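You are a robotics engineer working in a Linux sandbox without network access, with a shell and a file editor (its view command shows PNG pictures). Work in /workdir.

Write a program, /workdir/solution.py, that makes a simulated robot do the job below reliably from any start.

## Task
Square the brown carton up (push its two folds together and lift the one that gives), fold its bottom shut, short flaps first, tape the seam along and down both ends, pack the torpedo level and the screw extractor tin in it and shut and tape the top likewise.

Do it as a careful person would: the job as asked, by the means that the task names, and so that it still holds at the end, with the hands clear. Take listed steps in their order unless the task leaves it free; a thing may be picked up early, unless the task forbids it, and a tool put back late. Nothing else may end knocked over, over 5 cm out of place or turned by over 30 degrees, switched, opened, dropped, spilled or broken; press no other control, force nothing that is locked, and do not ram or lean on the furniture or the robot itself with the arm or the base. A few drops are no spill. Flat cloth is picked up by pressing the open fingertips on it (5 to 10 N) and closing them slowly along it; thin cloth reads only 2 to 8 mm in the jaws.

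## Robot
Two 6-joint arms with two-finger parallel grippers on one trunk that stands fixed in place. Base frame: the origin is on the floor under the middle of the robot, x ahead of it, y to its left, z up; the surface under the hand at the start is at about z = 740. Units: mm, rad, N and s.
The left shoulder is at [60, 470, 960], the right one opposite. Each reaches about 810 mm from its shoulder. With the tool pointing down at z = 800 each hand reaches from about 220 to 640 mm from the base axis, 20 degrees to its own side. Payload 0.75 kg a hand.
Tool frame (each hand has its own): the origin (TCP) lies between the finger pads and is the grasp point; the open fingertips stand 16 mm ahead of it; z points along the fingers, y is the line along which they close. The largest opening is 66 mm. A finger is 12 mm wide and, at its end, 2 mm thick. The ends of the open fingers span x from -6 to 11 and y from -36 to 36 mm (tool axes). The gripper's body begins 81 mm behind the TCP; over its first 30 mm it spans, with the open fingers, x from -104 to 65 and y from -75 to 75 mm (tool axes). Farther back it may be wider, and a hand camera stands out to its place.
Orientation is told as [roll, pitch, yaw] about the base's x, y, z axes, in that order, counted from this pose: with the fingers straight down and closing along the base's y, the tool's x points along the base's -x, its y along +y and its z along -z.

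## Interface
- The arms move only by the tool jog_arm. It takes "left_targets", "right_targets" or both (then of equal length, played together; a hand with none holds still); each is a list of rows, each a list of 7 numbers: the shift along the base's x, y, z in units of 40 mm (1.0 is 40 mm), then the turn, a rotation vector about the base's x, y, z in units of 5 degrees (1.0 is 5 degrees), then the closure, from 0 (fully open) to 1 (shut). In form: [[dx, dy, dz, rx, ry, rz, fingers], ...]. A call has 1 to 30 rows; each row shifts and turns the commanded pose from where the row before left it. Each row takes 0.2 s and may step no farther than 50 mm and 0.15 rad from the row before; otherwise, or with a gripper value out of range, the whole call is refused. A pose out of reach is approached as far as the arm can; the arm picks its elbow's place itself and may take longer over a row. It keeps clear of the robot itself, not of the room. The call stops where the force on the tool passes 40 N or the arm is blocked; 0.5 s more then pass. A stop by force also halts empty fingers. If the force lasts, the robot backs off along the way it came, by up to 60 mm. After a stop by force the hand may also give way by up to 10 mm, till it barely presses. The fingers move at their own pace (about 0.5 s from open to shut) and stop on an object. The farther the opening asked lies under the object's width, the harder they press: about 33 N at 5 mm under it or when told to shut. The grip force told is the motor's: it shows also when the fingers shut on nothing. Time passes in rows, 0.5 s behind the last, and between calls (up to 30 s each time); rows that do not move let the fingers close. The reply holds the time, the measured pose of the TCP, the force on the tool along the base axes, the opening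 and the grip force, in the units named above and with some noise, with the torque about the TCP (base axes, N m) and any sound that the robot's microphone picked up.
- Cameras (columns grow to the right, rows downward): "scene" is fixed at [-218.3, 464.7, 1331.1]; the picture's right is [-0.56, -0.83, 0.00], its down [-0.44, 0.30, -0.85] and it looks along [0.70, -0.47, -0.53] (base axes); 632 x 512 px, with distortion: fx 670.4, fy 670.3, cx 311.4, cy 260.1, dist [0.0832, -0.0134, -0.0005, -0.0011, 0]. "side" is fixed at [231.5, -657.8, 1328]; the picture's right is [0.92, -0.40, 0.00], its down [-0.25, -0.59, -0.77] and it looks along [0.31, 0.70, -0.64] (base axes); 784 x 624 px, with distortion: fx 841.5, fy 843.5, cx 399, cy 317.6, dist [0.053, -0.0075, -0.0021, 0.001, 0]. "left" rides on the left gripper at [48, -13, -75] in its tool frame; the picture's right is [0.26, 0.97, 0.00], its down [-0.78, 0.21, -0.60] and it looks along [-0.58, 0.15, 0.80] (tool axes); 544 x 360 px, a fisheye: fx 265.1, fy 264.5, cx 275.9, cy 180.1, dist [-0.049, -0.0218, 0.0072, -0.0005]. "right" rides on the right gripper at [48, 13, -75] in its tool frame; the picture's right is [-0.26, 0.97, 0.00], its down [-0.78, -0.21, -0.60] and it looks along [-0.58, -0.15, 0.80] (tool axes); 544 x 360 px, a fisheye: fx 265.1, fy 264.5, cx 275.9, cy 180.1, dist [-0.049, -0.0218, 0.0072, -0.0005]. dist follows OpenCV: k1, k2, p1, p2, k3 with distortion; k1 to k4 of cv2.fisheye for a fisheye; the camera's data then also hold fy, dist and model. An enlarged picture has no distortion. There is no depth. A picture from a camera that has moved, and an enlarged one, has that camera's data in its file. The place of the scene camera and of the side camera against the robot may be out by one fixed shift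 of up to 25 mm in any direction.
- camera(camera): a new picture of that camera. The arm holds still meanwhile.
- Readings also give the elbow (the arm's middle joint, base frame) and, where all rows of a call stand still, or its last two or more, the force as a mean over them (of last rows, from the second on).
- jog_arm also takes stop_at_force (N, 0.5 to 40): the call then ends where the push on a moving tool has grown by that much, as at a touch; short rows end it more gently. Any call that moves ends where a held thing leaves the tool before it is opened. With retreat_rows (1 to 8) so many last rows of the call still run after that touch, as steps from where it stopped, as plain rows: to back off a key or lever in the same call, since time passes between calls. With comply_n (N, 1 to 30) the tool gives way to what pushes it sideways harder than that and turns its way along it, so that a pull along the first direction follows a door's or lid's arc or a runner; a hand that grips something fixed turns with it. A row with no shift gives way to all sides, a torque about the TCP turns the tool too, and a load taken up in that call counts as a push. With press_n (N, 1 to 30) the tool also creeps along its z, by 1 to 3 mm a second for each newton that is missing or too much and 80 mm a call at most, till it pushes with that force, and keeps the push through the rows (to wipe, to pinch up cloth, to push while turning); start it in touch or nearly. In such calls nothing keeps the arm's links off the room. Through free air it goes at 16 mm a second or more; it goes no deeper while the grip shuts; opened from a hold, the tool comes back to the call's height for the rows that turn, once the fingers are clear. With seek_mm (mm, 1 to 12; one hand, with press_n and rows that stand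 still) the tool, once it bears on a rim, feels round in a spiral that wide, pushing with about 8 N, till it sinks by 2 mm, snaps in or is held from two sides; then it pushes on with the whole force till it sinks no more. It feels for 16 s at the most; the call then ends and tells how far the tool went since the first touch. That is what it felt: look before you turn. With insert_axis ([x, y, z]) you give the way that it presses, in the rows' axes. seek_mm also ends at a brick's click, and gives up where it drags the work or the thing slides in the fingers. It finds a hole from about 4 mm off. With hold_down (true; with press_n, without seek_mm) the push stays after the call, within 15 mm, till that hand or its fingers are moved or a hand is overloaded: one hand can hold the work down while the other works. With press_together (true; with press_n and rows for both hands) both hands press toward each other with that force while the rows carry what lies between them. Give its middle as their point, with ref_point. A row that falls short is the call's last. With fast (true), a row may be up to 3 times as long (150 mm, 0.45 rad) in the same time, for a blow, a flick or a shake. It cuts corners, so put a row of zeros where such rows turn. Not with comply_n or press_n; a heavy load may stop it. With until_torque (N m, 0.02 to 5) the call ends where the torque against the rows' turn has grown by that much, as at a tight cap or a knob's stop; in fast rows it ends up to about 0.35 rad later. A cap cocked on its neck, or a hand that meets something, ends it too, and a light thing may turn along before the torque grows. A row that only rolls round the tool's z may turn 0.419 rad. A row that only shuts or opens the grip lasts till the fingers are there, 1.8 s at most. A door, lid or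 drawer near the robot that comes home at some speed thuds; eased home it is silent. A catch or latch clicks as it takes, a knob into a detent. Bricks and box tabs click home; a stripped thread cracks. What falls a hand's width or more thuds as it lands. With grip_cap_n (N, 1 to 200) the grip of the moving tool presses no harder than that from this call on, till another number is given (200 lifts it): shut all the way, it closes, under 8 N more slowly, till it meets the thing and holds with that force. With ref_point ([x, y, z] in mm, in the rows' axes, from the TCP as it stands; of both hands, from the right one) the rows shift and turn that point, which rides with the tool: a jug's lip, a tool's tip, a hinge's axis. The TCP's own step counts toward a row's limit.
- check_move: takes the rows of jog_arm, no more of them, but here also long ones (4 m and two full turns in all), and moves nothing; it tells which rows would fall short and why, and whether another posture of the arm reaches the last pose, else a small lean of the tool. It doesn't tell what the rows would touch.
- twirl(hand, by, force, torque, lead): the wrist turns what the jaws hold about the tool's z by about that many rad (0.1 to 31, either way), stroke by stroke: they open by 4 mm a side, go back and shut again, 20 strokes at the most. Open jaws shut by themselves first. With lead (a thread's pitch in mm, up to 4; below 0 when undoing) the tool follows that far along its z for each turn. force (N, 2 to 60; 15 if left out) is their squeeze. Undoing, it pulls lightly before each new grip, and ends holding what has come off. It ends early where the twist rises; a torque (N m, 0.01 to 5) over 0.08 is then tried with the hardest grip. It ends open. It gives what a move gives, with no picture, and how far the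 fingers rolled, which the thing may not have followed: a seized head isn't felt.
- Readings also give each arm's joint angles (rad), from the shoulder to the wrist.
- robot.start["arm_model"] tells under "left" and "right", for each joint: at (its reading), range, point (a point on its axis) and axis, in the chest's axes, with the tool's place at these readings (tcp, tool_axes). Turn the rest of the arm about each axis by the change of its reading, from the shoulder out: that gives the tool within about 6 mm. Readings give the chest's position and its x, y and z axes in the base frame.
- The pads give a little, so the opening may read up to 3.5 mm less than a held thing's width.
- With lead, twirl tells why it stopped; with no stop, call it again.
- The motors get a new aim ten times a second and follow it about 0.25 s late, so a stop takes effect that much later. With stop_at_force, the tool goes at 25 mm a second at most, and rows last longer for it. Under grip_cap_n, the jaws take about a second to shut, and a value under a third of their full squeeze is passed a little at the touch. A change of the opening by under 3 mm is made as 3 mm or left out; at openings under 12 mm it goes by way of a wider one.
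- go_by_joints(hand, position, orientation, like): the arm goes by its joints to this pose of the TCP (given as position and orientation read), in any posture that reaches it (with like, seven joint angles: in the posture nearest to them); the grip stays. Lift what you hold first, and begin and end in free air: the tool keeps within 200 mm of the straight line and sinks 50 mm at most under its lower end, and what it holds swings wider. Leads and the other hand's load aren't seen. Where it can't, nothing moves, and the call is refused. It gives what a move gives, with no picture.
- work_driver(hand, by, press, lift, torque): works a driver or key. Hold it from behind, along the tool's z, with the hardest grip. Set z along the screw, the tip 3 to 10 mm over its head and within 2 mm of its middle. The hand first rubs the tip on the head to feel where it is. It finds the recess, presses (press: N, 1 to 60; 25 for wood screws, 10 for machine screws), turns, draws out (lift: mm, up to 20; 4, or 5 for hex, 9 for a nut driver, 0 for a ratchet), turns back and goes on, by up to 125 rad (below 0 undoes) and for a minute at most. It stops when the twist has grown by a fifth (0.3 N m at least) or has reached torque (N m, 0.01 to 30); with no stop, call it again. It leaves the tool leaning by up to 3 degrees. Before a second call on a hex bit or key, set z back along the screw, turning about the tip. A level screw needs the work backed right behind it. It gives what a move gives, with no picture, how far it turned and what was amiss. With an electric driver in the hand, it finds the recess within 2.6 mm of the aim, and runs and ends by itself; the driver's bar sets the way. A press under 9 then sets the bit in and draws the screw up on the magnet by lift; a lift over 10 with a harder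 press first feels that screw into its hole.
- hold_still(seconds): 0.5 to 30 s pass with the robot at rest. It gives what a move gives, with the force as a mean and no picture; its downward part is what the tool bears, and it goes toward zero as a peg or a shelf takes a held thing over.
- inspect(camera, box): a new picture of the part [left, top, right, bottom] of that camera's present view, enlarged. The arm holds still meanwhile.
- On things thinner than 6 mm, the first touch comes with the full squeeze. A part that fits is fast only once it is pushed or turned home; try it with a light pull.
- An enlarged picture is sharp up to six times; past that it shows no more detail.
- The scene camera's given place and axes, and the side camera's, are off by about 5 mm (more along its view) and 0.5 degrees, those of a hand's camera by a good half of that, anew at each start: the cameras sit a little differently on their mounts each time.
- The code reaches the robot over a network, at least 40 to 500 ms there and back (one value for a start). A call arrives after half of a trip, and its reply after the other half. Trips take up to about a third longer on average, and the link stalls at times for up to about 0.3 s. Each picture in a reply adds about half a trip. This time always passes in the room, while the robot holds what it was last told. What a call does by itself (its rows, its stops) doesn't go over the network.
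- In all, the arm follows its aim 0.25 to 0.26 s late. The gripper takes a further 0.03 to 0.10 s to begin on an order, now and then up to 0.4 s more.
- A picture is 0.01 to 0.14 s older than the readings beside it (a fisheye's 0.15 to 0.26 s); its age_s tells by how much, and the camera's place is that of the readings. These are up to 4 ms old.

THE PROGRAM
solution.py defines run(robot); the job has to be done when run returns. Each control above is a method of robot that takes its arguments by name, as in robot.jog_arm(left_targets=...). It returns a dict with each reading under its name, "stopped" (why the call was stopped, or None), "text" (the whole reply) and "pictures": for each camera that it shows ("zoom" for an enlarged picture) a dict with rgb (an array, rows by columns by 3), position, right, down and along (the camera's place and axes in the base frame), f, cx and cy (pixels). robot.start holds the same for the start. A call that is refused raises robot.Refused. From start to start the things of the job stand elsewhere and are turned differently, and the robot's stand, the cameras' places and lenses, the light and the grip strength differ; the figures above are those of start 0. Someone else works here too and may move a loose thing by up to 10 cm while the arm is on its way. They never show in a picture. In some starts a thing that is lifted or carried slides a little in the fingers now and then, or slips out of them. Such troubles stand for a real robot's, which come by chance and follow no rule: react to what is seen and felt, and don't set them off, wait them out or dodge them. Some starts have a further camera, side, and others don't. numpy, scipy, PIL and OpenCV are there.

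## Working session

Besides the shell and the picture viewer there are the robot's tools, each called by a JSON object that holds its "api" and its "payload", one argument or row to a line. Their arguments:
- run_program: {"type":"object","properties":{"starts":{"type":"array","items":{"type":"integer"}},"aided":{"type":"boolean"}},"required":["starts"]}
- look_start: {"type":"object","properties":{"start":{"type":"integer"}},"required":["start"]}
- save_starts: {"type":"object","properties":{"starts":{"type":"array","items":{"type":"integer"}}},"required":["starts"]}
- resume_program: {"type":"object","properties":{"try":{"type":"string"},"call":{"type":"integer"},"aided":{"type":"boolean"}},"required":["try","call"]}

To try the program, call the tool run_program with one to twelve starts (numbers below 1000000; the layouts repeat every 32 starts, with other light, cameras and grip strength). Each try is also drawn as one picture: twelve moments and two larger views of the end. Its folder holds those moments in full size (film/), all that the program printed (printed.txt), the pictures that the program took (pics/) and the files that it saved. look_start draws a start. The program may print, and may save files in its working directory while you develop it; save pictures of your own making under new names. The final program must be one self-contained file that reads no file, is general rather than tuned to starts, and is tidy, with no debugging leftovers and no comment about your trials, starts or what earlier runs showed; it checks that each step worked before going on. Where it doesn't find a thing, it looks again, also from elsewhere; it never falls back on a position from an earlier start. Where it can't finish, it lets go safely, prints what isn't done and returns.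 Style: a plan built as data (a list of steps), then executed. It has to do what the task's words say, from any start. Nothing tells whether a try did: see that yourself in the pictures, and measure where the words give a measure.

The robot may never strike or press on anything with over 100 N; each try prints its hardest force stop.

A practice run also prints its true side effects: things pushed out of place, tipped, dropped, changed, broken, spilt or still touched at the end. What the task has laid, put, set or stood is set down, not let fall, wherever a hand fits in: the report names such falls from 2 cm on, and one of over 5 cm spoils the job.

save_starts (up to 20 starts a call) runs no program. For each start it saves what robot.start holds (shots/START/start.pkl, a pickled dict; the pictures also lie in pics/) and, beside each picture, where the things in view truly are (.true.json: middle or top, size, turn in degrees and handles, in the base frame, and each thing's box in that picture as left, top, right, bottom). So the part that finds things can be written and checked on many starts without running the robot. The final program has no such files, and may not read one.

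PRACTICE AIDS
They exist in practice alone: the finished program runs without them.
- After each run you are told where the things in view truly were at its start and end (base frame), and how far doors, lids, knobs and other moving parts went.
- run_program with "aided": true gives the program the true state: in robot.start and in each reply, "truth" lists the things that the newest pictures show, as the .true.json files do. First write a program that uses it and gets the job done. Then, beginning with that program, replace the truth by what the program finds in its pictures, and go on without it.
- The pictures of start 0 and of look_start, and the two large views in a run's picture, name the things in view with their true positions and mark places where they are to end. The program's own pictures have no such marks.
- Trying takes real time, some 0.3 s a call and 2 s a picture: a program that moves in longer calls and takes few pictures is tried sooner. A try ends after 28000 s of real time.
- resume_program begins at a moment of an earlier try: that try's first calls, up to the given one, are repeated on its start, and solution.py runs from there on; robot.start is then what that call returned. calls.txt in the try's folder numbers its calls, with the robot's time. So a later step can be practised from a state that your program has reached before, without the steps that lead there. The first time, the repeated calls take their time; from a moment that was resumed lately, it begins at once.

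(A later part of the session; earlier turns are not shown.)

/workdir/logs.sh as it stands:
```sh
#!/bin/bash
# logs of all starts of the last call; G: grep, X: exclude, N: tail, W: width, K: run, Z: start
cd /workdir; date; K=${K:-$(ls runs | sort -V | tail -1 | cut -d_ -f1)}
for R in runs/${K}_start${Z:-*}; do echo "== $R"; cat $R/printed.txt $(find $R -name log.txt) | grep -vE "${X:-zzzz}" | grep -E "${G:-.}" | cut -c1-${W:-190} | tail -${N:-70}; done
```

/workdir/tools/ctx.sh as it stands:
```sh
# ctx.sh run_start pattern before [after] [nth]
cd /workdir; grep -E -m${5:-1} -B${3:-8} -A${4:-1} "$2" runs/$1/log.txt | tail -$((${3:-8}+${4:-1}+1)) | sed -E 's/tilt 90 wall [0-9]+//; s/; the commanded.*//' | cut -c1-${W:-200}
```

{"api": "run_program", "payload": {
  "starts": [11,15,13,20,22,23,25,28,29,31],
  "aided": true
}}

```text
start 11: the program ran to its end; ended at 1016 s after 479 calls; force stops 0; side effects: none; picture: runs/088_start11/film.png
truly, at the start (base frame, mm): brown carton middle [433.0, -107.0, 742.0], turned -90.0 degrees; torpedo level middle [401.0, 202.0, 759.0], turned -78.0 degrees; brown carton inside top [389.0, -107.0, 828.0], turned -90.0 degrees; screw extractor tin middle [536.0, 162.0, 755.0], turned 58.0 degrees; brown carton front bottom flap middle [339.0, -107.0, 742.0], turned to 0.0 degrees (shut 90.0, open 0.0); brown carton left bottom flap middle [343.0, -72.0, 749.0], turned to 0.0 degrees (shut 90.0, open 0.0); brown carton back bottom flap middle [340.0, -277.0, 752.0], turned to 0.0 degrees (shut 90.0, open 0.0); brown carton left wall middle [433.0, -72.0, 749.0], turned to 2.0 degrees (shut 90.0, open 0.0); brown carton back wall middle [433.0, -277.0, 752.0], turned to 178.0 degrees (shut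 90.0, open 0.0); brown carton right bottom flap middle [344.0, -312.0, 745.0], turned to -0.0 degrees (shut 90.0, open 0.0); brown carton right wall middle [434.0, -312.0, 745.0], turned to 2.0 degrees (shut 90.0, open 0.0); brown carton left top flap middle [523.0, -72.0, 749.0], turned to 0.0 degrees (shut 90.0, open 0.0); brown carton front top flap middle [527.0, -107.0, 742.0], turned to 0.0 degrees (shut 90.0, open 0.0); brown carton back top flap middle [527.0, -277.0, 752.0], turned to 0.0 degrees (shut 90.0, open 0.0); brown carton right top flap middle [523.0, -312.0, 745.0], turned to -0.0 degrees (shut 90.0, open 0.0)
truly, at the end (base frame, mm): brown carton middle [455.0, -32.0, 792.0], turned -25.0 degrees; screw extractor tin middle [390.0, -135.0, 762.0], turned -25.0 degrees; brown carton back top flap middle [398.0, -149.0, 843.0], turned to 90.1 degrees (shut 90.0, open 0.0); brown carton back wall middle [380.0, -189.0, 792.0], turned to 88.9 degrees (shut 90.0, open 0.0); brown carton right top flap middle [489.0, -142.0, 839.0], turned to 90.2 degrees (shut 90.0, open 0.0); brown carton left top flap middle [345.0, -79.0, 839.0], turned to 90.0 degrees (shut 90.0, open 0.0); brown carton front top flap middle [437.0, -71.0, 843.0], turned to 90.3 degrees (shut 90.0, open 0.0); brown carton right wall middle [528.0, -161.0, 792.0], turned to 91.1 degrees (shut 90.0, open 0.0); red tape gun middle [460.0, -514.0, 769.0], turned 4.0 degrees; brown carton back bottom flap middle [398.0, -149.0, 742.0], turned to 90.0 degrees (shut 90.0, open 0.0); brown carton left wall middle [306.0, -60.0, 792.0], turned to 91.1 degrees (shut 90.0, open 0.0); brown carton left bottom flap middle [345.0, -79.0, 745.0], turned to 89.8 degrees (shut 90.0, open 0.0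); brown carton front bottom flap middle [437.0, -71.0, 742.0], turned to 90.0 degrees (shut 90.0, open 0.0)
truly, parts that move: brown carton front bottom flap turns from 90 (shut) to 0 (open) degrees: 0 at the start, 0 to 90.3 on the way, 90 at the end; brown carton left bottom flap turns from 90 (shut) to 0 (open) degrees: 0 at the start, 0 to 131.8 on the way, 89.8 at the end; brown carton back bottom flap turns from 90 (shut) to 0 (open) degrees: 0 at the start, 0 to 90.3 on the way, 90 at the end; brown carton left wall turns from 90 (shut) to 0 (open) degrees: 2 at the start, 2 to 135 on the way, 91.1 at the end; brown carton back wall turns from 90 (shut) to 0 (open) degrees: 178 at the start, 45 to 178 on the way, 88.9 at the end; brown carton right bottom flap turns from 90 (shut) to 0 (open) degrees: -0 at the start, -0 to 162.4 on the way, 89.8 at the end; brown carton right wall turns from 90 (shut) to 0 (open) degrees: 2 at the start, 2 to 135 on the way, 91.1 at the end; brown carton left top flap turns from 90 (shut) to 0 (open) degrees: 0 at the start, 0 to 125.2 on the way, 90 at the end

start 15: the program ran to its end; ended at 824 s after 429 calls; force stops 0; side effects: none; picture: runs/088_start15/film.png
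truly, at the start (base frame, mm): brown carton middle [480.0, -161.0, 742.0], turned -78.0 degrees; torpedo level middle [297.0, 48.0, 759.0], turned 172.0 degrees; brown carton inside top [437.0, -170.0, 828.0], turned -78.0 degrees; screw extractor tin middle [582.0, 81.0, 755.0], turned -74.0 degrees; brown carton left bottom flap middle [385.0, -145.0, 749.0], turned to 0.0 degrees (shut 90.0, open 0.0); brown carton front bottom flap middle [388.0, -180.0, 742.0], turned to 0.0 degrees (shut 90.0, open 0.0); brown carton left wall middle [473.0, -126.0, 749.0], turned to 2.0 degrees (shut 90.0, open 0.0); brown carton back bottom flap middle [424.0, -346.0, 752.0], turned to 0.0 degrees (shut 90.0, open 0.0); brown carton back wall middle [516.0, -327.0, 752.0], turned to 178.0 degrees (shut 90.0, open 0.0); brown carton right bottom flap middle [435.0, -380.0, 745.0], turned to -0.0 degrees (shut 90.0, open 0.0); brown carton left top flap middle [561.0, -107.0, 749.0], turned to 0.0 degrees (shut 90.0, open 0.0); brown carton front top flap middle [572.0, -141.0, 742.0], turned to 0.0 degrees (shut 90.0, open 0.0); brown carton right wall middle [523.0, -361.0, 745.0], turned to 2.0 degrees (shut 90.0, open 0.0); brown carton back top flap middle [608.0, -307.0, 752.0], turned to 0.0 degrees (shut 90.0, open 0.0); brown carton right top flap middle [611.0, -342.0, 745.0], turned to -0.0 degrees (shut 90.0, open 0.0)
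truly, at the end (base frame, mm): brown carton middle [448.0, -29.0, 792.0], turned -26.0 degrees; torpedo level middle [408.0, -75.0, 766.0], turned 156.0 degrees; brown carton inside top [409.0, -107.0, 748.0], turned -26.0 degrees; screw extractor tin middle [376.0, -127.0, 761.0], turned -26.0 degrees; brown carton back top flap middle [387.0, -145.0, 843.0], turned to 90.1 degrees (shut 90.0, open 0.0); brown carton back wall middle [368.0, -184.0, 792.0], turned to 89.0 degrees (shut 90.0, open 0.0); brown carton right top flap middle [479.0, -140.0, 839.0], turned to 90.0 degrees (shut 90.0, open 0.0); brown carton left top flap middle [337.0, -73.0, 839.0], turned to 90.0 degrees (shut 90.0, open 0.0); brown carton right wall middle [517.0, -160.0, 792.0], turned to 91.0 degrees (shut 90.0, open 0.0); brown carton front top flap middle [429.0, -68.0, 843.0], turned to 90.3 degrees (shut 90.0, open 0.0); brown carton back bottom flap middle [387.0, -145.0, 742.0], turned to 90.0 degrees (shut 90.0, open 0.0); brown carton right bottom flap middle [479.0, -140.0, 745.0], turned to 89.8 degrees (shut 90.0, open 0.0); brown carton left wall middle [298.0, -53.0, 792.0], turned to 91.0 degrees (shut 90.0, open 0.0); brown carton left bottom flap middle [337.0, -73.0, 745.0], turned to 89.8 degrees (shut 90.0, open 0.0); brown carton front bottom flap middle [429.0, -68.0, 742.0], turned to 90.0 degrees (shut 90.0, open 0.0); red tape gun middle [393.0, -648.0, 769.0], turned 14.0 degrees
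truly, parts that move: brown carton left bottom flap turns from 90 (shut) to 0 (open) degrees: 0 at the start, 0 to 130.2 on the way, 89.8 at the end; brown carton front bottom flap turns from 90 (shut) to 0 (open) degrees: 0 at the start, 0 to 90.3 on the way, 90 at the end; brown carton left wall turns from 90 (shut) to 0 (open) degrees: 2 at the start, 2 to 135 on the way, 91 at the end; brown carton back bottom flap turns from 90 (shut) to 0 (open) degrees: 0 at the start, 0 to 90.3 on the way, 90 at the end; brown carton back wall turns from 90 (shut) to 0 (open) degrees: 178 at the start, 45 to 178 on the way, 89 at the end; brown carton right bottom flap turns from 90 (shut) to 0 (open) degrees: -0 at the start, -0 to 161.6 on the way, 89.8 at the end; brown carton left top flap turns from 90 (shut) to 0 (open) degrees: 0 at the start, 0 to 126.6 on the way, 90 at the end; brown carton front top flap turns from 90 (shut) to 0 (open) degrees: 0 at the start, -1.3 to 90.3 on the way, 90.3 at the end

start 13: the program ran to its end; ended at 623 s after 297 calls; force stops 2, the hardest at 40 N; side effects: pa carton back bottom is still touched; pa carton front bottom is still touched; picture: runs/088_start13/film.png
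truly, at the start (base frame, mm): brown carton middle [435.0, -73.0, 742.0], turned -100.0 degrees; torpedo level middle [413.0, 282.0, 759.0], turned 121.0 degrees; brown carton inside top [391.0, -65.0, 828.0], turned -100.0 degrees; screw extractor tin middle [592.0, 241.0, 755.0], turned -158.0 degrees; brown carton front bottom flap middle [342.0, -57.0, 742.0], turned to 0.0 degrees (shut 90.0, open 0.0); brown carton left bottom flap middle [352.0, -23.0, 749.0], turned to 0.0 degrees (shut 90.0, open 0.0); brown carton back bottom flap middle [314.0, -225.0, 752.0], turned to 0.0 degrees (shut 90.0, open 0.0); brown carton left wall middle [441.0, -38.0, 749.0], turned to 2.0 degrees (shut 90.0, open 0.0); brown carton back wall middle [406.0, -240.0, 752.0], turned to 178.0 degrees (shut 90.0, open 0.0); brown carton right bottom flap middle [312.0, -260.0, 745.0], turned to -0.0 degrees (shut 90.0, open 0.0); brown carton right wall middle [401.0, -275.0, 745.0], turned to 2.0 degrees (shut 90.0, open 0.0); brown carton left top flap middle [529.0, -53.0, 749.0], turned to 0.0 degrees (shut 90.0, open 0.0); brown carton front top flap middle [527.0, -88.0, 742.0], turned to 0.0 degrees (shut 90.0, open 0.0); brown carton back top flap middle [499.0, -256.0, 752.0], turned to 0.0 degrees (shut 90.0, open 0.0); brown carton right top flap middle [489.0, -290.0, 745.0], turned to -0.0 degrees (shut 90.0, open 0.0)
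truly, at the end (base frame, mm): brown carton middle [330.0, -202.0, 875.0], turned -20.0 degrees; torpedo level middle [344.0, 334.0, 759.0], turned -179.0 degrees; brown carton inside top [360.0, -121.0, 920.0], turned -20.0 degrees; screw extractor tin middle [542.0, 335.0, 755.0], turned -180.0 degrees; brown carton left bottom flap middle [286.0, -94.0, 923.0], turned to 88.8 degrees (shut 90.0, open 0.0); brown carton right bottom flap middle [434.0, -148.0, 923.0], turned to 88.8 degrees (shut 90.0, open 0.0); brown carton left wall middle [246.0, -79.0, 876.0], turned to 90.0 degrees (shut 90.0, open 0.0); brown carton right wall middle [475.0, -162.0, 876.0], turned to 90.0 degrees (shut 90.0, open 0.0); brown carton back bottom flap middle [375.0, -78.0, 939.0], turned to 73.5 degrees (shut 90.0, open 0.0); brown carton front bottom flap middle [342.0, -170.0, 951.0], turned to 54.2 degrees (shut 90.0, open 0.0); brown carton back wall middle [390.0, -39.0, 876.0], turned to 90.0 degrees (shut 90.0, open 0.0); brown carton left top flap middle [246.0, -78.0, 786.0], turned to -0.0 degrees (shut 90.0, open 0.0); brown carton right top flap middle [474.0, -161.0, 786.0], turned to 1.2 degrees (shut 90.0, open 0.0); brown carton front top flap middle [334.0, -194.0, 782.0], turned to 11.1 degrees (shut 90.0, open 0.0); brown carton back top flap middle [390.0, -37.0, 783.0], turned to -1.5 degrees (shut 90.0, open 0.0); leaflet middle [786.0, -177.0, 873.0], turned -84.0 degrees
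truly, parts that move: brown carton front bottom flap turns from 90 (shut) to 0 (open) degrees: 0 at the start, 0 to 90.3 on the way, 54.2 at the end; brown carton left bottom flap turns from 90 (shut) to 0 (open) degrees: 0 at the start, 0 to 134.6 on the way, 88.8 at the end; brown carton back bottom flap turns from 90 (shut) to 0 (open) degrees: 0 at the start, 0 to 90.3 on the way, 73.5 at the end; brown carton left wall turns from 90 (shut) to 0 (open) degrees: 2 at the start, 2 to 135 on the way, 90 at the end; brown carton back wall turns from 90 (shut) to 0 (open) degrees: 178 at the start, 45 to 178 on the way, 90 at the end; brown carton right bottom flap turns from 90 (shut) to 0 (open) degrees: -0 at the start, -0 to 160.2 on the way, 88.8 at the end; brown carton right wall turns from 90 (shut) to 0 (open) degrees: 2 at the start, 2 to 135 on the way, 90 at the end; brown carton left top flap turns from 90 (shut) to 0 (open) degrees: 0 at the start, 0 to 0 on the way, -0 at the end

start 20: the program ran to its end; ended at 1273 s after 599 calls; force stops 0; side effects: none; picture: runs/088_start20/film.png
truly, at the start (base frame, mm): torpedo level middle [472.0, 152.0, 759.0], turned -78.0 degrees; brown carton inside top [387.0, -81.0, 828.0], turned -100.0 degrees; screw extractor tin middle [599.0, 135.0, 755.0], turned 101.0 degrees; brown carton front bottom flap middle [338.0, -72.0, 742.0], turned to 0.0 degrees (shut 90.0, open 0.0); brown carton left bottom flap middle [349.0, -39.0, 749.0], turned to 0.0 degrees (shut 90.0, open 0.0); brown carton back bottom flap middle [308.0, -240.0, 752.0], turned to 0.0 degrees (shut 90.0, open 0.0); brown carton left wall middle [437.0, -55.0, 749.0], turned to 2.0 degrees (shut 90.0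, open 0.0); brown carton back wall middle [400.0, -256.0, 752.0], turned to 178.0 degrees (shut 90.0, open 0.0); brown carton right bottom flap middle [306.0, -275.0, 745.0], turned to -0.0 degrees (shut 90.0, open 0.0); brown carton right wall middle [394.0, -291.0, 745.0], turned to 2.0 degrees (shut 90.0, open 0.0); brown carton left top flap middle [526.0, -71.0, 749.0], turned to 0.0 degrees (shut 90.0, open 0.0); brown carton front top flap middle [523.0, -106.0, 742.0], turned to 0.0 degrees (shut 90.0, open 0.0); brown carton back top flap middle [493.0, -273.0, 752.0], turned to 0.0 degrees (shut 90.0, open 0.0); brown carton right top flap middle [483.0, -307.0, 745.0], turned to -0.0 degrees (shut 90.0, open 0.0)
truly, at the end (base frame, mm): brown carton middle [455.0, -30.0, 792.0], turned -26.0 degrees; brown carton back top flap middle [395.0, -146.0, 843.0], turned to 90.0 degrees (shut 90.0, open 0.0); brown carton back wall middle [376.0, -184.0, 792.0], turned to 89.0 degrees (shut 90.0, open 0.0); brown carton right top flap middle [487.0, -141.0, 839.0], turned to 90.0 degrees (shut 90.0, open 0.0); brown carton left top flap middle [345.0, -73.0, 839.0], turned to 90.0 degrees (shut 90.0, open 0.0); brown carton front top flap middle [436.0, -69.0, 843.0], turned to 90.3 degrees (shut 90.0, open 0.0); brown carton right wall middle [525.0, -161.0, 792.0], turned to 91.0 degrees (shut 90.0, open 0.0); red tape gun middle [467.0, -516.0, 769.0], turned 4.0 degrees; brown carton left wall middle [306.0, -54.0, 792.0], turned to 91.0 degrees (shut 90.0, open 0.0)
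truly, parts that move: brown carton front bottom flap turns from 90 (shut) to 0 (open) degrees: 0 at the start, 0 to 90.3 on the way, 90 at the end; brown carton left bottom flap turns from 90 (shut) to 0 (open) degrees: 0 at the start, 0 to 132.9 on the way, 89.8 at the end; brown carton back bottom flap turns from 90 (shut) to 0 (open) degrees: 0 at the start, 0 to 90.3 on the way, 90 at the end; brown carton left wall turns from 90 (shut) to 0 (open) degrees: 2 at the start, 2 to 135 on the way, 91 at the end; brown carton back wall turns from 90 (shut) to 0 (open) degrees: 178 at the start, 45 to 178 on the way, 89 at the end; brown carton right bottom flap turns from 90 (shut) to 0 (open) degrees: -0 at the start, -0 to 160.1 on the way, 89.8 at the end; brown carton right wall turns from 90 (shut) to 0 (open) degrees: 2 at the start, 2 to 135 on the way, 91 at the end; brown carton left top flap turns from 90 (shut) to 0 (open) degrees: 0 at the start, 0 to 128.4 on the way, 90 at the end

start 22: the program ran to its end; ended at 799 s after 402 calls; force stops 0; side effects: none; picture: runs/088_start22/film.png
truly, at the start (base frame, mm): brown carton middle [460.0, -168.0, 742.0], turned -88.0 degrees; torpedo level middle [379.0, 9.0, 759.0], turned -163.0 degrees; brown carton inside top [416.0, -169.0, 828.0], turned -88.0 degrees; screw extractor tin middle [427.0, 105.0, 755.0], turned -178.0 degrees; brown carton left bottom flap middle [369.0, -135.0, 749.0], turned to 0.0 degrees (shut 90.0, open 0.0); brown carton back bottom flap middle [372.0, -340.0, 752.0], turned to 0.0 degrees (shut 90.0, open 0.0); brown carton back wall middle [465.0, -337.0, 752.0], turned to 178.0 degrees (shut 90.0, open 0.0); brown carton left wall middle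 [459.0, -132.0, 749.0], turned to 2.0 degrees (shut 90.0, open 0.0); brown carton right bottom flap middle [376.0, -375.0, 745.0], turned to -0.0 degrees (shut 90.0, open 0.0); brown carton front bottom flap middle [367.0, -170.0, 742.0], turned to 0.0 degrees (shut 90.0, open 0.0); brown carton right wall middle [466.0, -373.0, 745.0], turned to 2.0 degrees (shut 90.0, open 0.0); brown carton back top flap middle [559.0, -335.0, 752.0], turned to 0.0 degrees (shut 90.0, open 0.0); brown carton left top flap middle [549.0, -130.0, 749.0], turned to 0.0 degrees (shut 90.0, open 0.0); brown carton right top flap middle [556.0, -370.0, 745.0], turned to -0.0 degrees (shut 90.0, open 0.0); brown carton front top flap middle [554.0, -165.0, 742.0], turned to 0.0 degrees (shut 90.0, open 0.0)
truly, at the end (base frame, mm): brown carton middle [443.0, -32.0, 792.0], turned -26.0 degrees; torpedo level middle [402.0, -77.0, 766.0], turned 154.0 degrees; brown carton inside top [405.0, -110.0, 748.0], turned -26.0 degrees; screw extractor tin middle [376.0, -129.0, 762.0], turned 153.0 degrees; brown carton back top flap middle [383.0, -148.0, 843.0], turned to 90.1 degrees (shut 90.0, open 0.0); brown carton back wall middle [364.0, -186.0, 792.0], turned to 88.9 degrees (shut 90.0, open 0.0); brown carton right top flap middle [474.0, -143.0, 839.0], turned to 90.0 degrees (shut 90.0, open 0.0); brown carton left top flap middle [332.0, -75.0, 839.0], turned to 90.0 degrees (shut 90.0, open 0.0); brown carton front top flap middle [424.0, -71.0, 843.0], turned to 90.3 degrees (shut 90.0, open 0.0); brown carton right wall middle [513.0, -163.0, 792.0], turned to 91.1 degrees (shut 90.0, open 0.0); brown carton back bottom flap middle [383.0, -148.0, 742.0], turned to 90.0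 degrees (shut 90.0, open 0.0); brown carton left wall middle [294.0, -56.0, 792.0], turned to 91.1 degrees (shut 90.0, open 0.0); brown carton left bottom flap middle [332.0, -75.0, 745.0], turned to 89.8 degrees (shut 90.0, open 0.0); brown carton front bottom flap middle [424.0, -71.0, 742.0], turned to 90.0 degrees (shut 90.0, open 0.0)
truly, parts that move: brown carton left bottom flap turns from 90 (shut) to 0 (open) degrees: 0 at the start, 0 to 133.1 on the way, 89.8 at the end; brown carton back bottom flap turns from 90 (shut) to 0 (open) degrees: 0 at the start, 0 to 90.3 on the way, 90 at the end; brown carton back wall turns from 90 (shut) to 0 (open) degrees: 178 at the start, 45 to 178 on the way, 88.9 at the end; brown carton left wall turns from 90 (shut) to 0 (open) degrees: 2 at the start, 2 to 135 on the way, 91.1 at the end; brown carton right bottom flap turns from 90 (shut) to 0 (open) degrees: -0 at the start, -0 to 160.5 on the way, 89.8 at the end; brown carton front bottom flap turns from 90 (shut) to 0 (open) degrees: 0 at the start, 0 to 90.3 on the way, 90 at the end; brown carton right wall turns from 90 (shut) to 0 (open) degrees: 2 at the start, 2 to 135 on the way, 91.1 at the end; brown carton back top flap turns from 90 (shut) to 0 (open) degrees: 0 at the start, -0.6 to 90.3 on the way, 90.1 at the end

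start 23: the program ran to its end; ended at 852 s after 427 calls; force stops 0; side effects: none; picture: runs/088_start23/film.png
truly, at the start (base frame, mm): brown carton middle [470.0, -65.0, 742.0], turned -90.0 degrees; torpedo level middle [383.0, 206.0, 759.0], turned -122.0 degrees; brown carton inside top [425.0, -65.0, 828.0], turned -90.0 degrees; screw extractor tin middle [679.0, 181.0, 755.0], turned -157.0 degrees; brown carton left bottom flap middle [380.0, -30.0, 749.0], turned to 0.0 degrees (shut 90.0, open 0.0); brown carton front bottom flap middle [376.0, -65.0, 742.0], turned to 0.0 degrees (shut 90.0, open 0.0); brown carton back bottom flap middle [376.0, -235.0, 752.0], turned to 0.0 degrees (shut 90.0, open 0.0); brown carton left wall middle [470.0, -30.0, 749.0], turned to 2.0 degrees (shut 90.0, open 0.0); brown carton right bottom flap middle [380.0, -270.0, 745.0], turned to -0.0 degrees (shut 90.0, open 0.0); brown carton back wall middle [470.0, -235.0, 752.0], turned to 178.0 degrees (shut 90.0, open 0.0); brown carton right wall middle [470.0, -270.0, 745.0], turned to 2.0 degrees (shut 90.0, open 0.0); brown carton left top flap middle [560.0, -30.0, 749.0], turned to 0.0 degrees (shut 90.0, open 0.0); brown carton front top flap middle [564.0, -65.0, 742.0], turned to 0.0 degrees (shut 90.0, open 0.0); brown carton back top flap middle [564.0, -235.0, 752.0], turned to 0.0 degrees (shut 90.0, open 0.0)
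truly, at the end (base frame, mm): brown carton middle [451.0, -37.0, 792.0], turned -25.0 degrees; torpedo level middle [411.0, -82.0, 766.0], turned 154.0 degrees; brown carton inside top [414.0, -115.0, 748.0], turned -25.0 degrees; screw extractor tin middle [382.0, -136.0, 761.0], turned 155.0 degrees; brown carton back top flap middle [393.0, -154.0, 843.0], turned to 90.2 degrees (shut 90.0, open 0.0); brown carton back wall middle [375.0, -193.0, 792.0], turned to 89.4 degrees (shut 90.0, open 0.0); brown carton right top flap middle [484.0, -148.0, 839.0], turned to 90.0 degrees (shut 90.0, open 0.0); brown carton left top flap middle [342.0, -82.0, 839.0], turned to 90.0 degrees (shut 90.0, open 0.0); brown carton front top flap middle [432.0, -76.0, 843.0], turned to 90.3 degrees (shut 90.0, open 0.0); brown carton right wall middle [523.0, -167.0, 792.0], turned to 90.6 degrees (shut 90.0, open 0.0); brown carton back bottom flap middle [393.0, -154.0, 742.0], turned to 90.0 degrees (shut 90.0, open 0.0); red tape gun middle [518.0, -513.0, 769.0], turned 4.0 degrees; brown carton left wall middle [303.0, -63.0, 792.0], turned to 90.6 degrees (shut 90.0, open 0.0); brown carton left bottom flap middle [342.0, -82.0, 745.0], turned to 89.7 degrees (shut 90.0, open 0.0); brown carton front bottom flap middle [432.0, -76.0, 742.0], turned to 90.0 degrees (shut 90.0, open 0.0)
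truly, parts that move: brown carton left bottom flap turns from 90 (shut) to 0 (open) degrees: 0 at the start, 0 to 127.6 on the way, 89.7 at the end; brown carton front bottom flap turns from 90 (shut) to 0 (open) degrees: 0 at the start, 0 to 90.4 on the way, 90 at the end; brown carton back bottom flap turns from 90 (shut) to 0 (open) degrees: 0 at the start, 0 to 90.4 on the way, 90 at the end; brown carton left wall turns from 90 (shut) to 0 (open) degrees: 2 at the start, 2 to 135 on the way, 90.6 at the end; brown carton right bottom flap turns from 90 (shut) to 0 (open) degrees: -0 at the start, -0 to 162.8 on the way, 89.8 at the end; brown carton back wall turns from 90 (shut) to 0 (open) degrees: 178 at the start, 45 to 178 on the way, 89.4 at the end; brown carton right wall turns from 90 (shut) to 0 (open) degrees: 2 at the start, 2 to 135 on the way, 90.6 at the end; brown carton left top flap turns from 90 (shut) to 0 (open) degrees: 0 at the start, 0 to 124.7 on the way, 90 at the end

start 25: the program ran to its end; ended at 904 s after 434 calls; force stops 0; side effects: none; picture: runs/088_start25/film.png
truly, at the start (base frame, mm): brown carton middle [433.0, -127.0, 742.0], turned -91.0 degrees; torpedo level middle [295.0, 68.0, 759.0], turned 3.0 degrees; brown carton inside top [388.0, -127.0, 828.0], turned -91.0 degrees; screw extractor tin middle [549.0, 141.0, 755.0], turned 117.0 degrees; brown carton back bottom flap middle [337.0, -296.0, 752.0], turned to 0.0 degrees (shut 90.0, open 0.0); brown carton back wall middle [431.0, -297.0, 752.0], turned to 178.0 degrees (shut 90.0, open 0.0); brown carton front bottom flap middle [339.0, -127.0, 742.0], turned to 0.0 degrees (shut 90.0, open 0.0); brown carton left bottom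 flap middle [343.0, -92.0, 749.0], turned to 0.0 degrees (shut 90.0, open 0.0); brown carton left wall middle [433.0, -92.0, 749.0], turned to 2.0 degrees (shut 90.0, open 0.0); brown carton right bottom flap middle [341.0, -332.0, 745.0], turned to -0.0 degrees (shut 90.0, open 0.0); brown carton right wall middle [431.0, -333.0, 745.0], turned to 2.0 degrees (shut 90.0, open 0.0); brown carton back top flap middle [525.0, -298.0, 752.0], turned to 0.0 degrees (shut 90.0, open 0.0); brown carton front top flap middle [527.0, -128.0, 742.0], turned to 0.0 degrees (shut 90.0, open 0.0); brown carton left top flap middle [523.0, -93.0, 749.0], turned to 0.0 degrees (shut 90.0, open 0.0); brown carton right top flap middle [521.0, -333.0, 745.0], turned to -0.0 degrees (shut 90.0, open 0.0); leaflet middle [690.0, -160.0, 873.0], turned -93.0 degrees
truly, at the end (base frame, mm): brown carton middle [449.0, -36.0, 792.0], turned -27.0 degrees; torpedo level middle [409.0, -83.0, 766.0], turned -27.0 degrees; brown carton back top flap middle [387.0, -151.0, 843.0], turned to 90.1 degrees (shut 90.0, open 0.0); brown carton back wall middle [367.0, -190.0, 792.0], turned to 88.8 degrees (shut 90.0, open 0.0); brown carton right top flap middle [479.0, -147.0, 839.0], turned to 90.2 degrees (shut 90.0, open 0.0); brown carton left top flap middle [337.0, -78.0, 839.0], turned to 90.0 degrees (shut 90.0, open 0.0); brown carton right wall middle [517.0, -168.0, 792.0], turned to 91.2 degrees (shut 90.0, open 0.0); brown carton front top flap middle [429.0, -75.0, 843.0], turned to 90.3 degrees (shut 90.0, open 0.0); red tape gun middle [431.0, -532.0, 769.0], turned 6.0 degrees; brown carton back bottom flap middle [387.0, -151.0, 742.0], turned to 90.0 degrees (shut 90.0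, open 0.0); brown carton right bottom flap middle [479.0, -147.0, 745.0], turned to 89.8 degrees (shut 90.0, open 0.0); brown carton left wall middle [299.0, -58.0, 792.0], turned to 91.2 degrees (shut 90.0, open 0.0); brown carton left bottom flap middle [337.0, -78.0, 745.0], turned to 89.8 degrees (shut 90.0, open 0.0); brown carton front bottom flap middle [429.0, -75.0, 742.0], turned to 90.0 degrees (shut 90.0, open 0.0); leaflet middle [690.0, -160.0, 873.0], turned -93.0 degrees
truly, parts that move: brown carton back bottom flap turns from 90 (shut) to 0 (open) degrees: 0 at the start, 0 to 90.3 on the way, 90 at the end; brown carton back wall turns from 90 (shut) to 0 (open) degrees: 178 at the start, 45 to 178 on the way, 88.8 at the end; brown carton front bottom flap turns from 90 (shut) to 0 (open) degrees: 0 at the start, 0 to 90.3 on the way, 90 at the end; brown carton left bottom flap turns from 90 (shut) to 0 (open) degrees: 0 at the start, 0 to 124.8 on the way, 89.8 at the end; brown carton left wall turns from 90 (shut) to 0 (open) degrees: 2 at the start, 2 to 135 on the way, 91.2 at the end; brown carton right bottom flap turns from 90 (shut) to 0 (open) degrees: -0 at the start, -0 to 162.5 on the way, 89.8 at the end; brown carton right wall turns from 90 (shut) to 0 (open) degrees: 2 at the start, 2 to 135 on the way, 91.2 at the end; brown carton back top flap turns from 90 (shut) to 0 (open) degrees: 0 at the start, -0.6 to 90.4 on the way, 90.1 at the end

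start 28: the program ran to its end; ended at 751 s after 412 calls; force stops 0; side effects: none; picture: runs/088_start28/film.png
truly, at the start (base frame, mm): brown carton middle [407.0, -123.0, 742.0], turned -90.0 degrees; torpedo level middle [393.0, 86.0, 759.0], turned -150.0 degrees; brown carton inside top [362.0, -122.0, 828.0], turned -90.0 degrees; screw extractor tin middle [432.0, 210.0, 755.0], turned -179.0 degrees; brown carton back wall middle [405.0, -293.0, 752.0], turned to 178.0 degrees (shut 90.0, open 0.0); brown carton front bottom flap middle [313.0, -122.0, 742.0], turned to 0.0 degrees (shut 90.0, open 0.0); brown carton back bottom flap middle [312.0, -292.0, 752.0], turned to 0.0 degrees (shut 90.0, open 0.0); brown carton left wall middle [407.0, -88.0, 749.0], turned to 2.0 degrees (shut 90.0, open 0.0); brown carton left bottom flap middle [317.0, -87.0, 749.0], turned to 0.0 degrees (shut 90.0, open 0.0); brown carton right wall middle [405.0, -328.0, 745.0], turned to 2.0 degrees (shut 90.0, open 0.0); brown carton right bottom flap middle [315.0, -327.0, 745.0], turned to -0.0 degrees (shut 90.0, open 0.0); brown carton front top flap middle [501.0, -124.0, 742.0], turned to 0.0 degrees (shut 90.0, open 0.0); brown carton back top flap middle [499.0, -293.0, 752.0], turned to 0.0 degrees (shut 90.0, open 0.0); brown carton left top flap middle [497.0, -88.0, 749.0], turned to 0.0 degrees (shut 90.0, open 0.0); brown carton right top flap middle [495.0, -328.0, 745.0], turned to -0.0 degrees (shut 90.0, open 0.0); leaflet middle [725.0, -133.0, 873.0], turned -76.0 degrees
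truly, at the end (base frame, mm): brown carton middle [439.0, -31.0, 792.0], turned -26.0 degrees; torpedo level middle [399.0, -77.0, 766.0], turned 155.0 degrees; brown carton inside top [401.0, -109.0, 748.0], turned -26.0 degrees; screw extractor tin middle [371.0, -132.0, 762.0], turned 154.0 degrees; brown carton back top flap middle [382.0, -149.0, 843.0], turned to 90.1 degrees (shut 90.0, open 0.0); brown carton back wall middle [363.0, -187.0, 792.0], turned to 89.9 degrees (shut 90.0, open 0.0); brown carton right top flap middle [472.0, -143.0, 839.0], turned to 90.0 degrees (shut 90.0, open 0.0); red tape gun middle [425.0, -503.0, 769.0], turned -8.0 degrees; brown carton left top flap middle [330.0, -75.0, 839.0], turned to 90.0 degrees (shut 90.0, open 0.0); brown carton right wall middle [511.0, -162.0, 792.0], turned to 90.1 degrees (shut 90.0, open 0.0); brown carton front top flap middle [420.0, -70.0, 843.0], turned to 90.3 degrees (shut 90.0, open 0.0); brown carton back bottom flap middle [382.0, -149.0, 742.0], turned to 90.0 degrees (shut 90.0, open 0.0); brown carton right bottom flap middle [472.0, -143.0, 745.0], turned to 89.8 degrees (shut 90.0, open 0.0); brown carton left wall middle [291.0, -57.0, 792.0], turned to 90.1 degrees (shut 90.0, open 0.0); brown carton left bottom flap middle [330.0, -75.0, 745.0], turned to 89.8 degrees (shut 90.0, open 0.0); brown carton front bottom flap middle [420.0, -70.0, 742.0], turned to 90.0 degrees (shut 90.0, open 0.0)
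truly, parts that move: brown carton back wall turns from 90 (shut) to 0 (open) degrees: 178 at the start, 45 to 178 on the way, 89.9 at the end; brown carton front bottom flap turns from 90 (shut) to 0 (open) degrees: 0 at the start, 0 to 90.4 on the way, 90 at the end; brown carton back bottom flap turns from 90 (shut) to 0 (open) degrees: 0 at the start, 0 to 90.4 on the way, 90 at the end; brown carton left wall turns from 90 (shut) to 0 (open) degrees: 2 at the start, 2 to 135 on the way, 90.1 at the end; brown carton left bottom flap turns from 90 (shut) to 0 (open) degrees: 0 at the start, 0 to 124.8 on the way, 89.8 at the end; brown carton right wall turns from 90 (shut) to 0 (open) degrees: 2 at the start, 2 to 135 on the way, 90.1 at the end; brown carton right bottom flap turns from 90 (shut) to 0 (open) degrees: -0 at the start, -0 to 163.7 on the way, 89.8 at the end; brown carton front top flap turns from 90 (shut) to 0 (open) degrees: 0 at the start, -1.5 to 90.3 on the way, 90.3 at the end

start 29: the program ran to its end; ended at 928 s after 489 calls; force stops 0; side effects: none; picture: runs/088_start29/film.png
truly, at the start (base frame, mm): brown carton middle [355.0, -54.0, 742.0], turned -103.0 degrees; torpedo level middle [356.0, 171.0, 759.0], turned -51.0 degrees; brown carton inside top [311.0, -43.0, 828.0], turned -103.0 degrees; screw extractor tin middle [455.0, 290.0, 755.0], turned 175.0 degrees; brown carton left wall middle [363.0, -20.0, 749.0], turned to 2.0 degrees (shut 90.0, open 0.0); brown carton left bottom flap middle [276.0, 1.0, 749.0], turned to 0.0 degrees (shut 90.0, open 0.0); brown carton front bottom flap middle [264.0, -32.0, 742.0], turned to 0.0 degrees (shut 90.0, open 0.0); brown carton left top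 flap middle [450.0, -40.0, 749.0], turned to 0.0 degrees (shut 90.0, open 0.0); brown carton front top flap middle [446.0, -76.0, 742.0], turned to 0.0 degrees (shut 90.0, open 0.0); brown carton back wall middle [315.0, -219.0, 752.0], turned to 178.0 degrees (shut 90.0, open 0.0); brown carton back bottom flap middle [224.0, -197.0, 752.0], turned to 0.0 degrees (shut 90.0, open 0.0); brown carton back top flap middle [407.0, -241.0, 752.0], turned to 0.0 degrees (shut 90.0, open 0.0); brown carton right wall middle [307.0, -253.0, 745.0], turned to 2.0 degrees (shut 90.0, open 0.0); brown carton right bottom flap middle [220.0, -232.0, 745.0], turned to -0.0 degrees (shut 90.0, open 0.0); brown carton right top flap middle [395.0, -274.0, 745.0], turned to -0.0 degrees (shut 90.0, open 0.0)
truly, at the end (base frame, mm): brown carton middle [450.0, -40.0, 792.0], turned -26.0 degrees; brown carton back top flap middle [390.0, -156.0, 843.0], turned to 90.0 degrees (shut 90.0, open 0.0); brown carton back wall middle [371.0, -195.0, 792.0], turned to 89.1 degrees (shut 90.0, open 0.0); brown carton right top flap middle [481.0, -152.0, 839.0], turned to 90.0 degrees (shut 90.0, open 0.0); brown carton left top flap middle [340.0, -83.0, 839.0], turned to 90.0 degrees (shut 90.0, open 0.0); brown carton front top flap middle [431.0, -79.0, 843.0], turned to 90.3 degrees (shut 90.0, open 0.0); brown carton right wall middle [520.0, -172.0, 792.0], turned to 90.9 degrees (shut 90.0, open 0.0); red tape gun middle [511.0, -471.0, 769.0], turned -4.0 degrees; brown carton back bottom flap middle [390.0, -156.0, 742.0], turned to 90.0 degrees (shut 90.0, open 0.0); brown carton left wall middle [301.0, -64.0, 792.0], turned to 90.9 degrees (shut 90.0, open 0.0)
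truly, parts that move: brown carton left wall turns from 90 (shut) to 0 (open) degrees: 2 at the start, 2 to 135 on the way, 90.9 at the end; brown carton left bottom flap turns from 90 (shut) to 0 (open) degrees: 0 at the start, 0 to 137.5 on the way, 89.8 at the end; brown carton front bottom flap turns from 90 (shut) to 0 (open) degrees: 0 at the start, 0 to 90.3 on the way, 90 at the end; brown carton left top flap turns from 90 (shut) to 0 (open) degrees: 0 at the start, 0 to 128.4 on the way, 90 at the end; brown carton front top flap turns from 90 (shut) to 0 (open) degrees: 0 at the start, -1.2 to 90.3 on the way, 90.3 at the end; brown carton back wall turns from 90 (shut) to 0 (open) degrees: 178 at the start, 45 to 178 on the way, 89.1 at the end; brown carton back bottom flap turns from 90 (shut) to 0 (open) degrees: 0 at the start, 0 to 90.3 on the way, 90 at the end; brown carton back top flap turns from 90 (shut) to 0 (open) degrees: 0 at the start, -1.4 to 90.3 on the way, 90 at the end

start 31: the program ran to its end; ended at 810 s after 422 calls; force stops 0; side effects: none; picture: runs/088_start31/film.png
truly, at the start (base frame, mm): brown carton middle [389.0, -139.0, 742.0], turned -76.0 degrees; torpedo level middle [297.0, 102.0, 759.0], turned 142.0 degrees; brown carton inside top [345.0, -149.0, 828.0], turned -76.0 degrees; screw extractor tin middle [591.0, 165.0, 755.0], turned 166.0 degrees; brown carton left wall middle [380.0, -105.0, 749.0], turned to 2.0 degrees (shut 90.0, open 0.0); brown carton front bottom flap middle [298.0, -161.0, 742.0], turned to 0.0 degrees (shut 90.0, open 0.0); brown carton left bottom flap middle [293.0, -126.0, 749.0], turned to 0.0 degrees (shut 90.0, open 0.0); brown carton back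 wall middle [429.0, -304.0, 752.0], turned to 178.0 degrees (shut 90.0, open 0.0); brown carton back bottom flap middle [338.0, -326.0, 752.0], turned to 0.0 degrees (shut 90.0, open 0.0); brown carton front top flap middle [480.0, -117.0, 742.0], turned to 0.0 degrees (shut 90.0, open 0.0); brown carton left top flap middle [468.0, -83.0, 749.0], turned to 0.0 degrees (shut 90.0, open 0.0); brown carton back top flap middle [520.0, -282.0, 752.0], turned to 0.0 degrees (shut 90.0, open 0.0); red tape gun middle [391.0, -534.0, 769.0], turned 3.0 degrees; leaflet middle [747.0, -187.0, 873.0], turned -98.0 degrees
truly, at the end (base frame, mm): brown carton middle [446.0, -36.0, 792.0], turned -27.0 degrees; torpedo level middle [404.0, -78.0, 766.0], turned 152.0 degrees; brown carton inside top [407.0, -113.0, 748.0], turned -27.0 degrees; screw extractor tin middle [374.0, -133.0, 761.0], turned 153.0 degrees; brown carton back top flap middle [385.0, -151.0, 843.0], turned to 90.1 degrees (shut 90.0, open 0.0); brown carton back wall middle [366.0, -190.0, 792.0], turned to 89.1 degrees (shut 90.0, open 0.0); brown carton left top flap middle [335.0, -78.0, 839.0], turned to 90.0 degrees (shut 90.0, open 0.0); brown carton front top flap middle [427.0, -74.0, 843.0], turned to 90.3 degrees (shut 90.0, open 0.0); red tape gun middle [389.0, -536.0, 769.0], turned 2.0 degrees; brown carton back bottom flap middle [385.0, -151.0, 742.0], turned to 90.0 degrees (shut 90.0, open 0.0); brown carton left wall middle [297.0, -58.0, 792.0], turned to 90.9 degrees (shut 90.0, open 0.0); brown carton left bottom flap middle [335.0, -78.0, 745.0], turned to 89.8 degrees (shut 90.0, open 0.0); brown carton front bottom flap middle [427.0, -74.0, 742.0], turned to 90.0 degrees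 (shut 90.0, open 0.0); leaflet middle [747.0, -187.0, 873.0], turned -98.0 degrees
truly, parts that move: brown carton left wall turns from 90 (shut) to 0 (open) degrees: 2 at the start, 2 to 135 on the way, 90.9 at the end; brown carton front bottom flap turns from 90 (shut) to 0 (open) degrees: 0 at the start, 0 to 90.3 on the way, 90 at the end; brown carton left bottom flap turns from 90 (shut) to 0 (open) degrees: 0 at the start, 0 to 129.5 on the way, 89.8 at the end; brown carton back wall turns from 90 (shut) to 0 (open) degrees: 178 at the start, 45 to 178 on the way, 89.1 at the end; brown carton back bottom flap turns from 90 (shut) to 0 (open) degrees: 0 at the start, 0 to 90.4 on the way, 90 at the end; brown carton front top flap turns from 90 (shut) to 0 (open) degrees: 0 at the start, -2.7 to 90.3 on the way, 90.3 at the end; brown carton left top flap turns from 90 (shut) to 0 (open) degrees: 0 at the start, 0 to 125.3 on the way, 90 at the end; brown carton back top flap turns from 90 (shut) to 0 (open) degrees: 0 at the start, -2.7 to 90.3 on the way, 90.1 at the end
```

```bash
cd /workdir && G='TROUBLE|CHECK|END|CRASH|HALT|Not done|UNSEEN|Trouble in' N=14 W=150 X='^TROUBLE|CHECK' ./logs.sh; W=200 tools/ctx.sh 088_start13 'TROUBLE|CHECK' 14 8 1
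```

```text
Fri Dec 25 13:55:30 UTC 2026
== runs/088_start11
Trouble in the step 'lay the tape gun down after the bottom': stopped in row 14 (right hand): the held thing left the tool; the commanded pose is now 
END t=1016/1153 troubles 1
== runs/088_start13
Trouble in the step 'take the tape gun for the bottom': stopped in row 7 (right hand): the held thing left the tool; the commanded pose is now the mea
Trouble in the step 'tape the bottom': stopped in row 8 (right hand): the held thing left the tool; the commanded pose is now the measured one
Trouble in the step 'turn the carton to tape its bottom': the check shows that it has not worked
  see stands_at:1 (383 -98 68 -3 94 91 73 90) share 0.38 [0.37 0.4 ] n 64 cov 0.69 RUMMAGED 0.28/0.69 UNSEEN
Trouble in the step 'turn the carton to tape its bottom': the check shows that it has not worked
Trouble in the step 'turn the carton to tape its bottom': stopped in row 3 (right hand): the force on the tool passed its limit at 40 N (the readings 
HALT
END t=622/710 troubles 6
== runs/088_start15
  see stands_at:1 (392 -13 -1 1 85 91 92 84) share 0.37 [0.32 0.41] n 90 cov 0.83 RUMMAGED 0.37/0.83 UNSEEN
END t=824/945 troubles 0
== runs/088_start20
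Trouble in the step 'look the bottom's tape over': the check shows that it has not worked
Trouble in the step 'look the top's tape over': the check shows that it has not worked
END t=1273/1529 troubles 2
== runs/088_start22
END t=799/940 troubles 0
== runs/088_start23
END t=852/970 troubles 0
== runs/088_start25
Trouble in the step 'lay the tape gun down after the bottom': stopped in row 12 (right hand): the held thing left the tool; the commanded pose is now 
END t=904/990 troubles 1
== runs/088_start28
END t=751/899 troubles 0
== runs/088_start29
Trouble in the step 'look the top's tape over': the check shows that it has not worked
END t=928/1116 troubles 1
== runs/088_start31
END t=810/958 troubles 0
m long_flaps:29 #155 | l(324 -70 949) e(10 7 1) F(5 -3 26) w65
m long_flaps:29 #156 | l(324 -69 949) e(10 7 1) F(3 6 26) w65
m long_flaps:29 #157 | l(324 -69 949) e(10 7 1) F(2 2 31) w65
m long_flaps:31 #158 | r(484 -221 1042) e(-5 -1 -7) F(-27 -9 -9) w66 WARN {'right beyond': 7}
  see long_flaps_down:2 (382 -104 68 3 91 90 92 90) share 0.81 [0.79 0.82] n 114 cov 0.94
   true (383 -103) 69 z876  bottom 90 91 90 90 top 0 0 4 -1 #160
STEP 10 take the tape gun for the bottom t=323/362
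m fetch_gun:1/take:8 #162 | r(467 -589 845) e(-6 5 2) F(11 -5 -6) w66
  find e gun (662 -587) 12 w22 ['0.81/70', '0.50/33', '0.22/16', '0.34/19', '0.38/35', '0.50/34'] err (-1 0) 0.5 tilt 0
m fetch_gun:1/take:14 #164 | r(473 -595 799) e(0 0 1) F(2 0 4) w66
  again e gun (0 -2 0) 0.72/55 err (-1 -2) 0.4 tilt 0
m fetch_gun:1/take:20 #166 | r(474 -596 770) e(1 -1 2) F(-8 4 7) w52
m fetch_gun:1/take:23 #167 | r(475 -596 769) e(1 0 0) F(-7 3 6) w22
m fetch_gun:7 #168 | r(476 -596 841) e(0 0 -3) F(-2 0 2) w0 TEXT stopped in row 7 (right hand): the held thing left the tool
TROUBLE stopped in row 7 (right hand): the held thing left the tool
   true (383 -104) 69 z876  bottom 90 90 89 88 top 0 0 5 -2 #169
Trouble in the step 'take the tape gun for the bottom': stopped in row 7 (right hand): the held thing left the tool
m let_go:10 #170 | l(320 -72 1034) e(14 -10 46)(-5 -3 1) F(1 -3 -5) w66 | r(459 -600 878) e(1 -1 -2) F(11 -4 -5) w66
m let_go:14 #171 | r(460 -602 1020) e(1 -1 0) F(1 1 -9) w66
m let_go:19 #172 | l(382 332 1061) e(2 2 21) F(11 -6 2) w66
m let_go:19 #173 | r(381 -329 1043) e(1 1 3) F(-11 -7 -7) w66
STEP 8 turn the carton to tape its bottom t=362/399
m swivel:2/stands_at:1 #174 | l(377 201 1070) e(-3 1 0) F(0 1 6) w66 | r(379 -281 1069) e(-1 -1 -1) F(14 4 5) w66
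```

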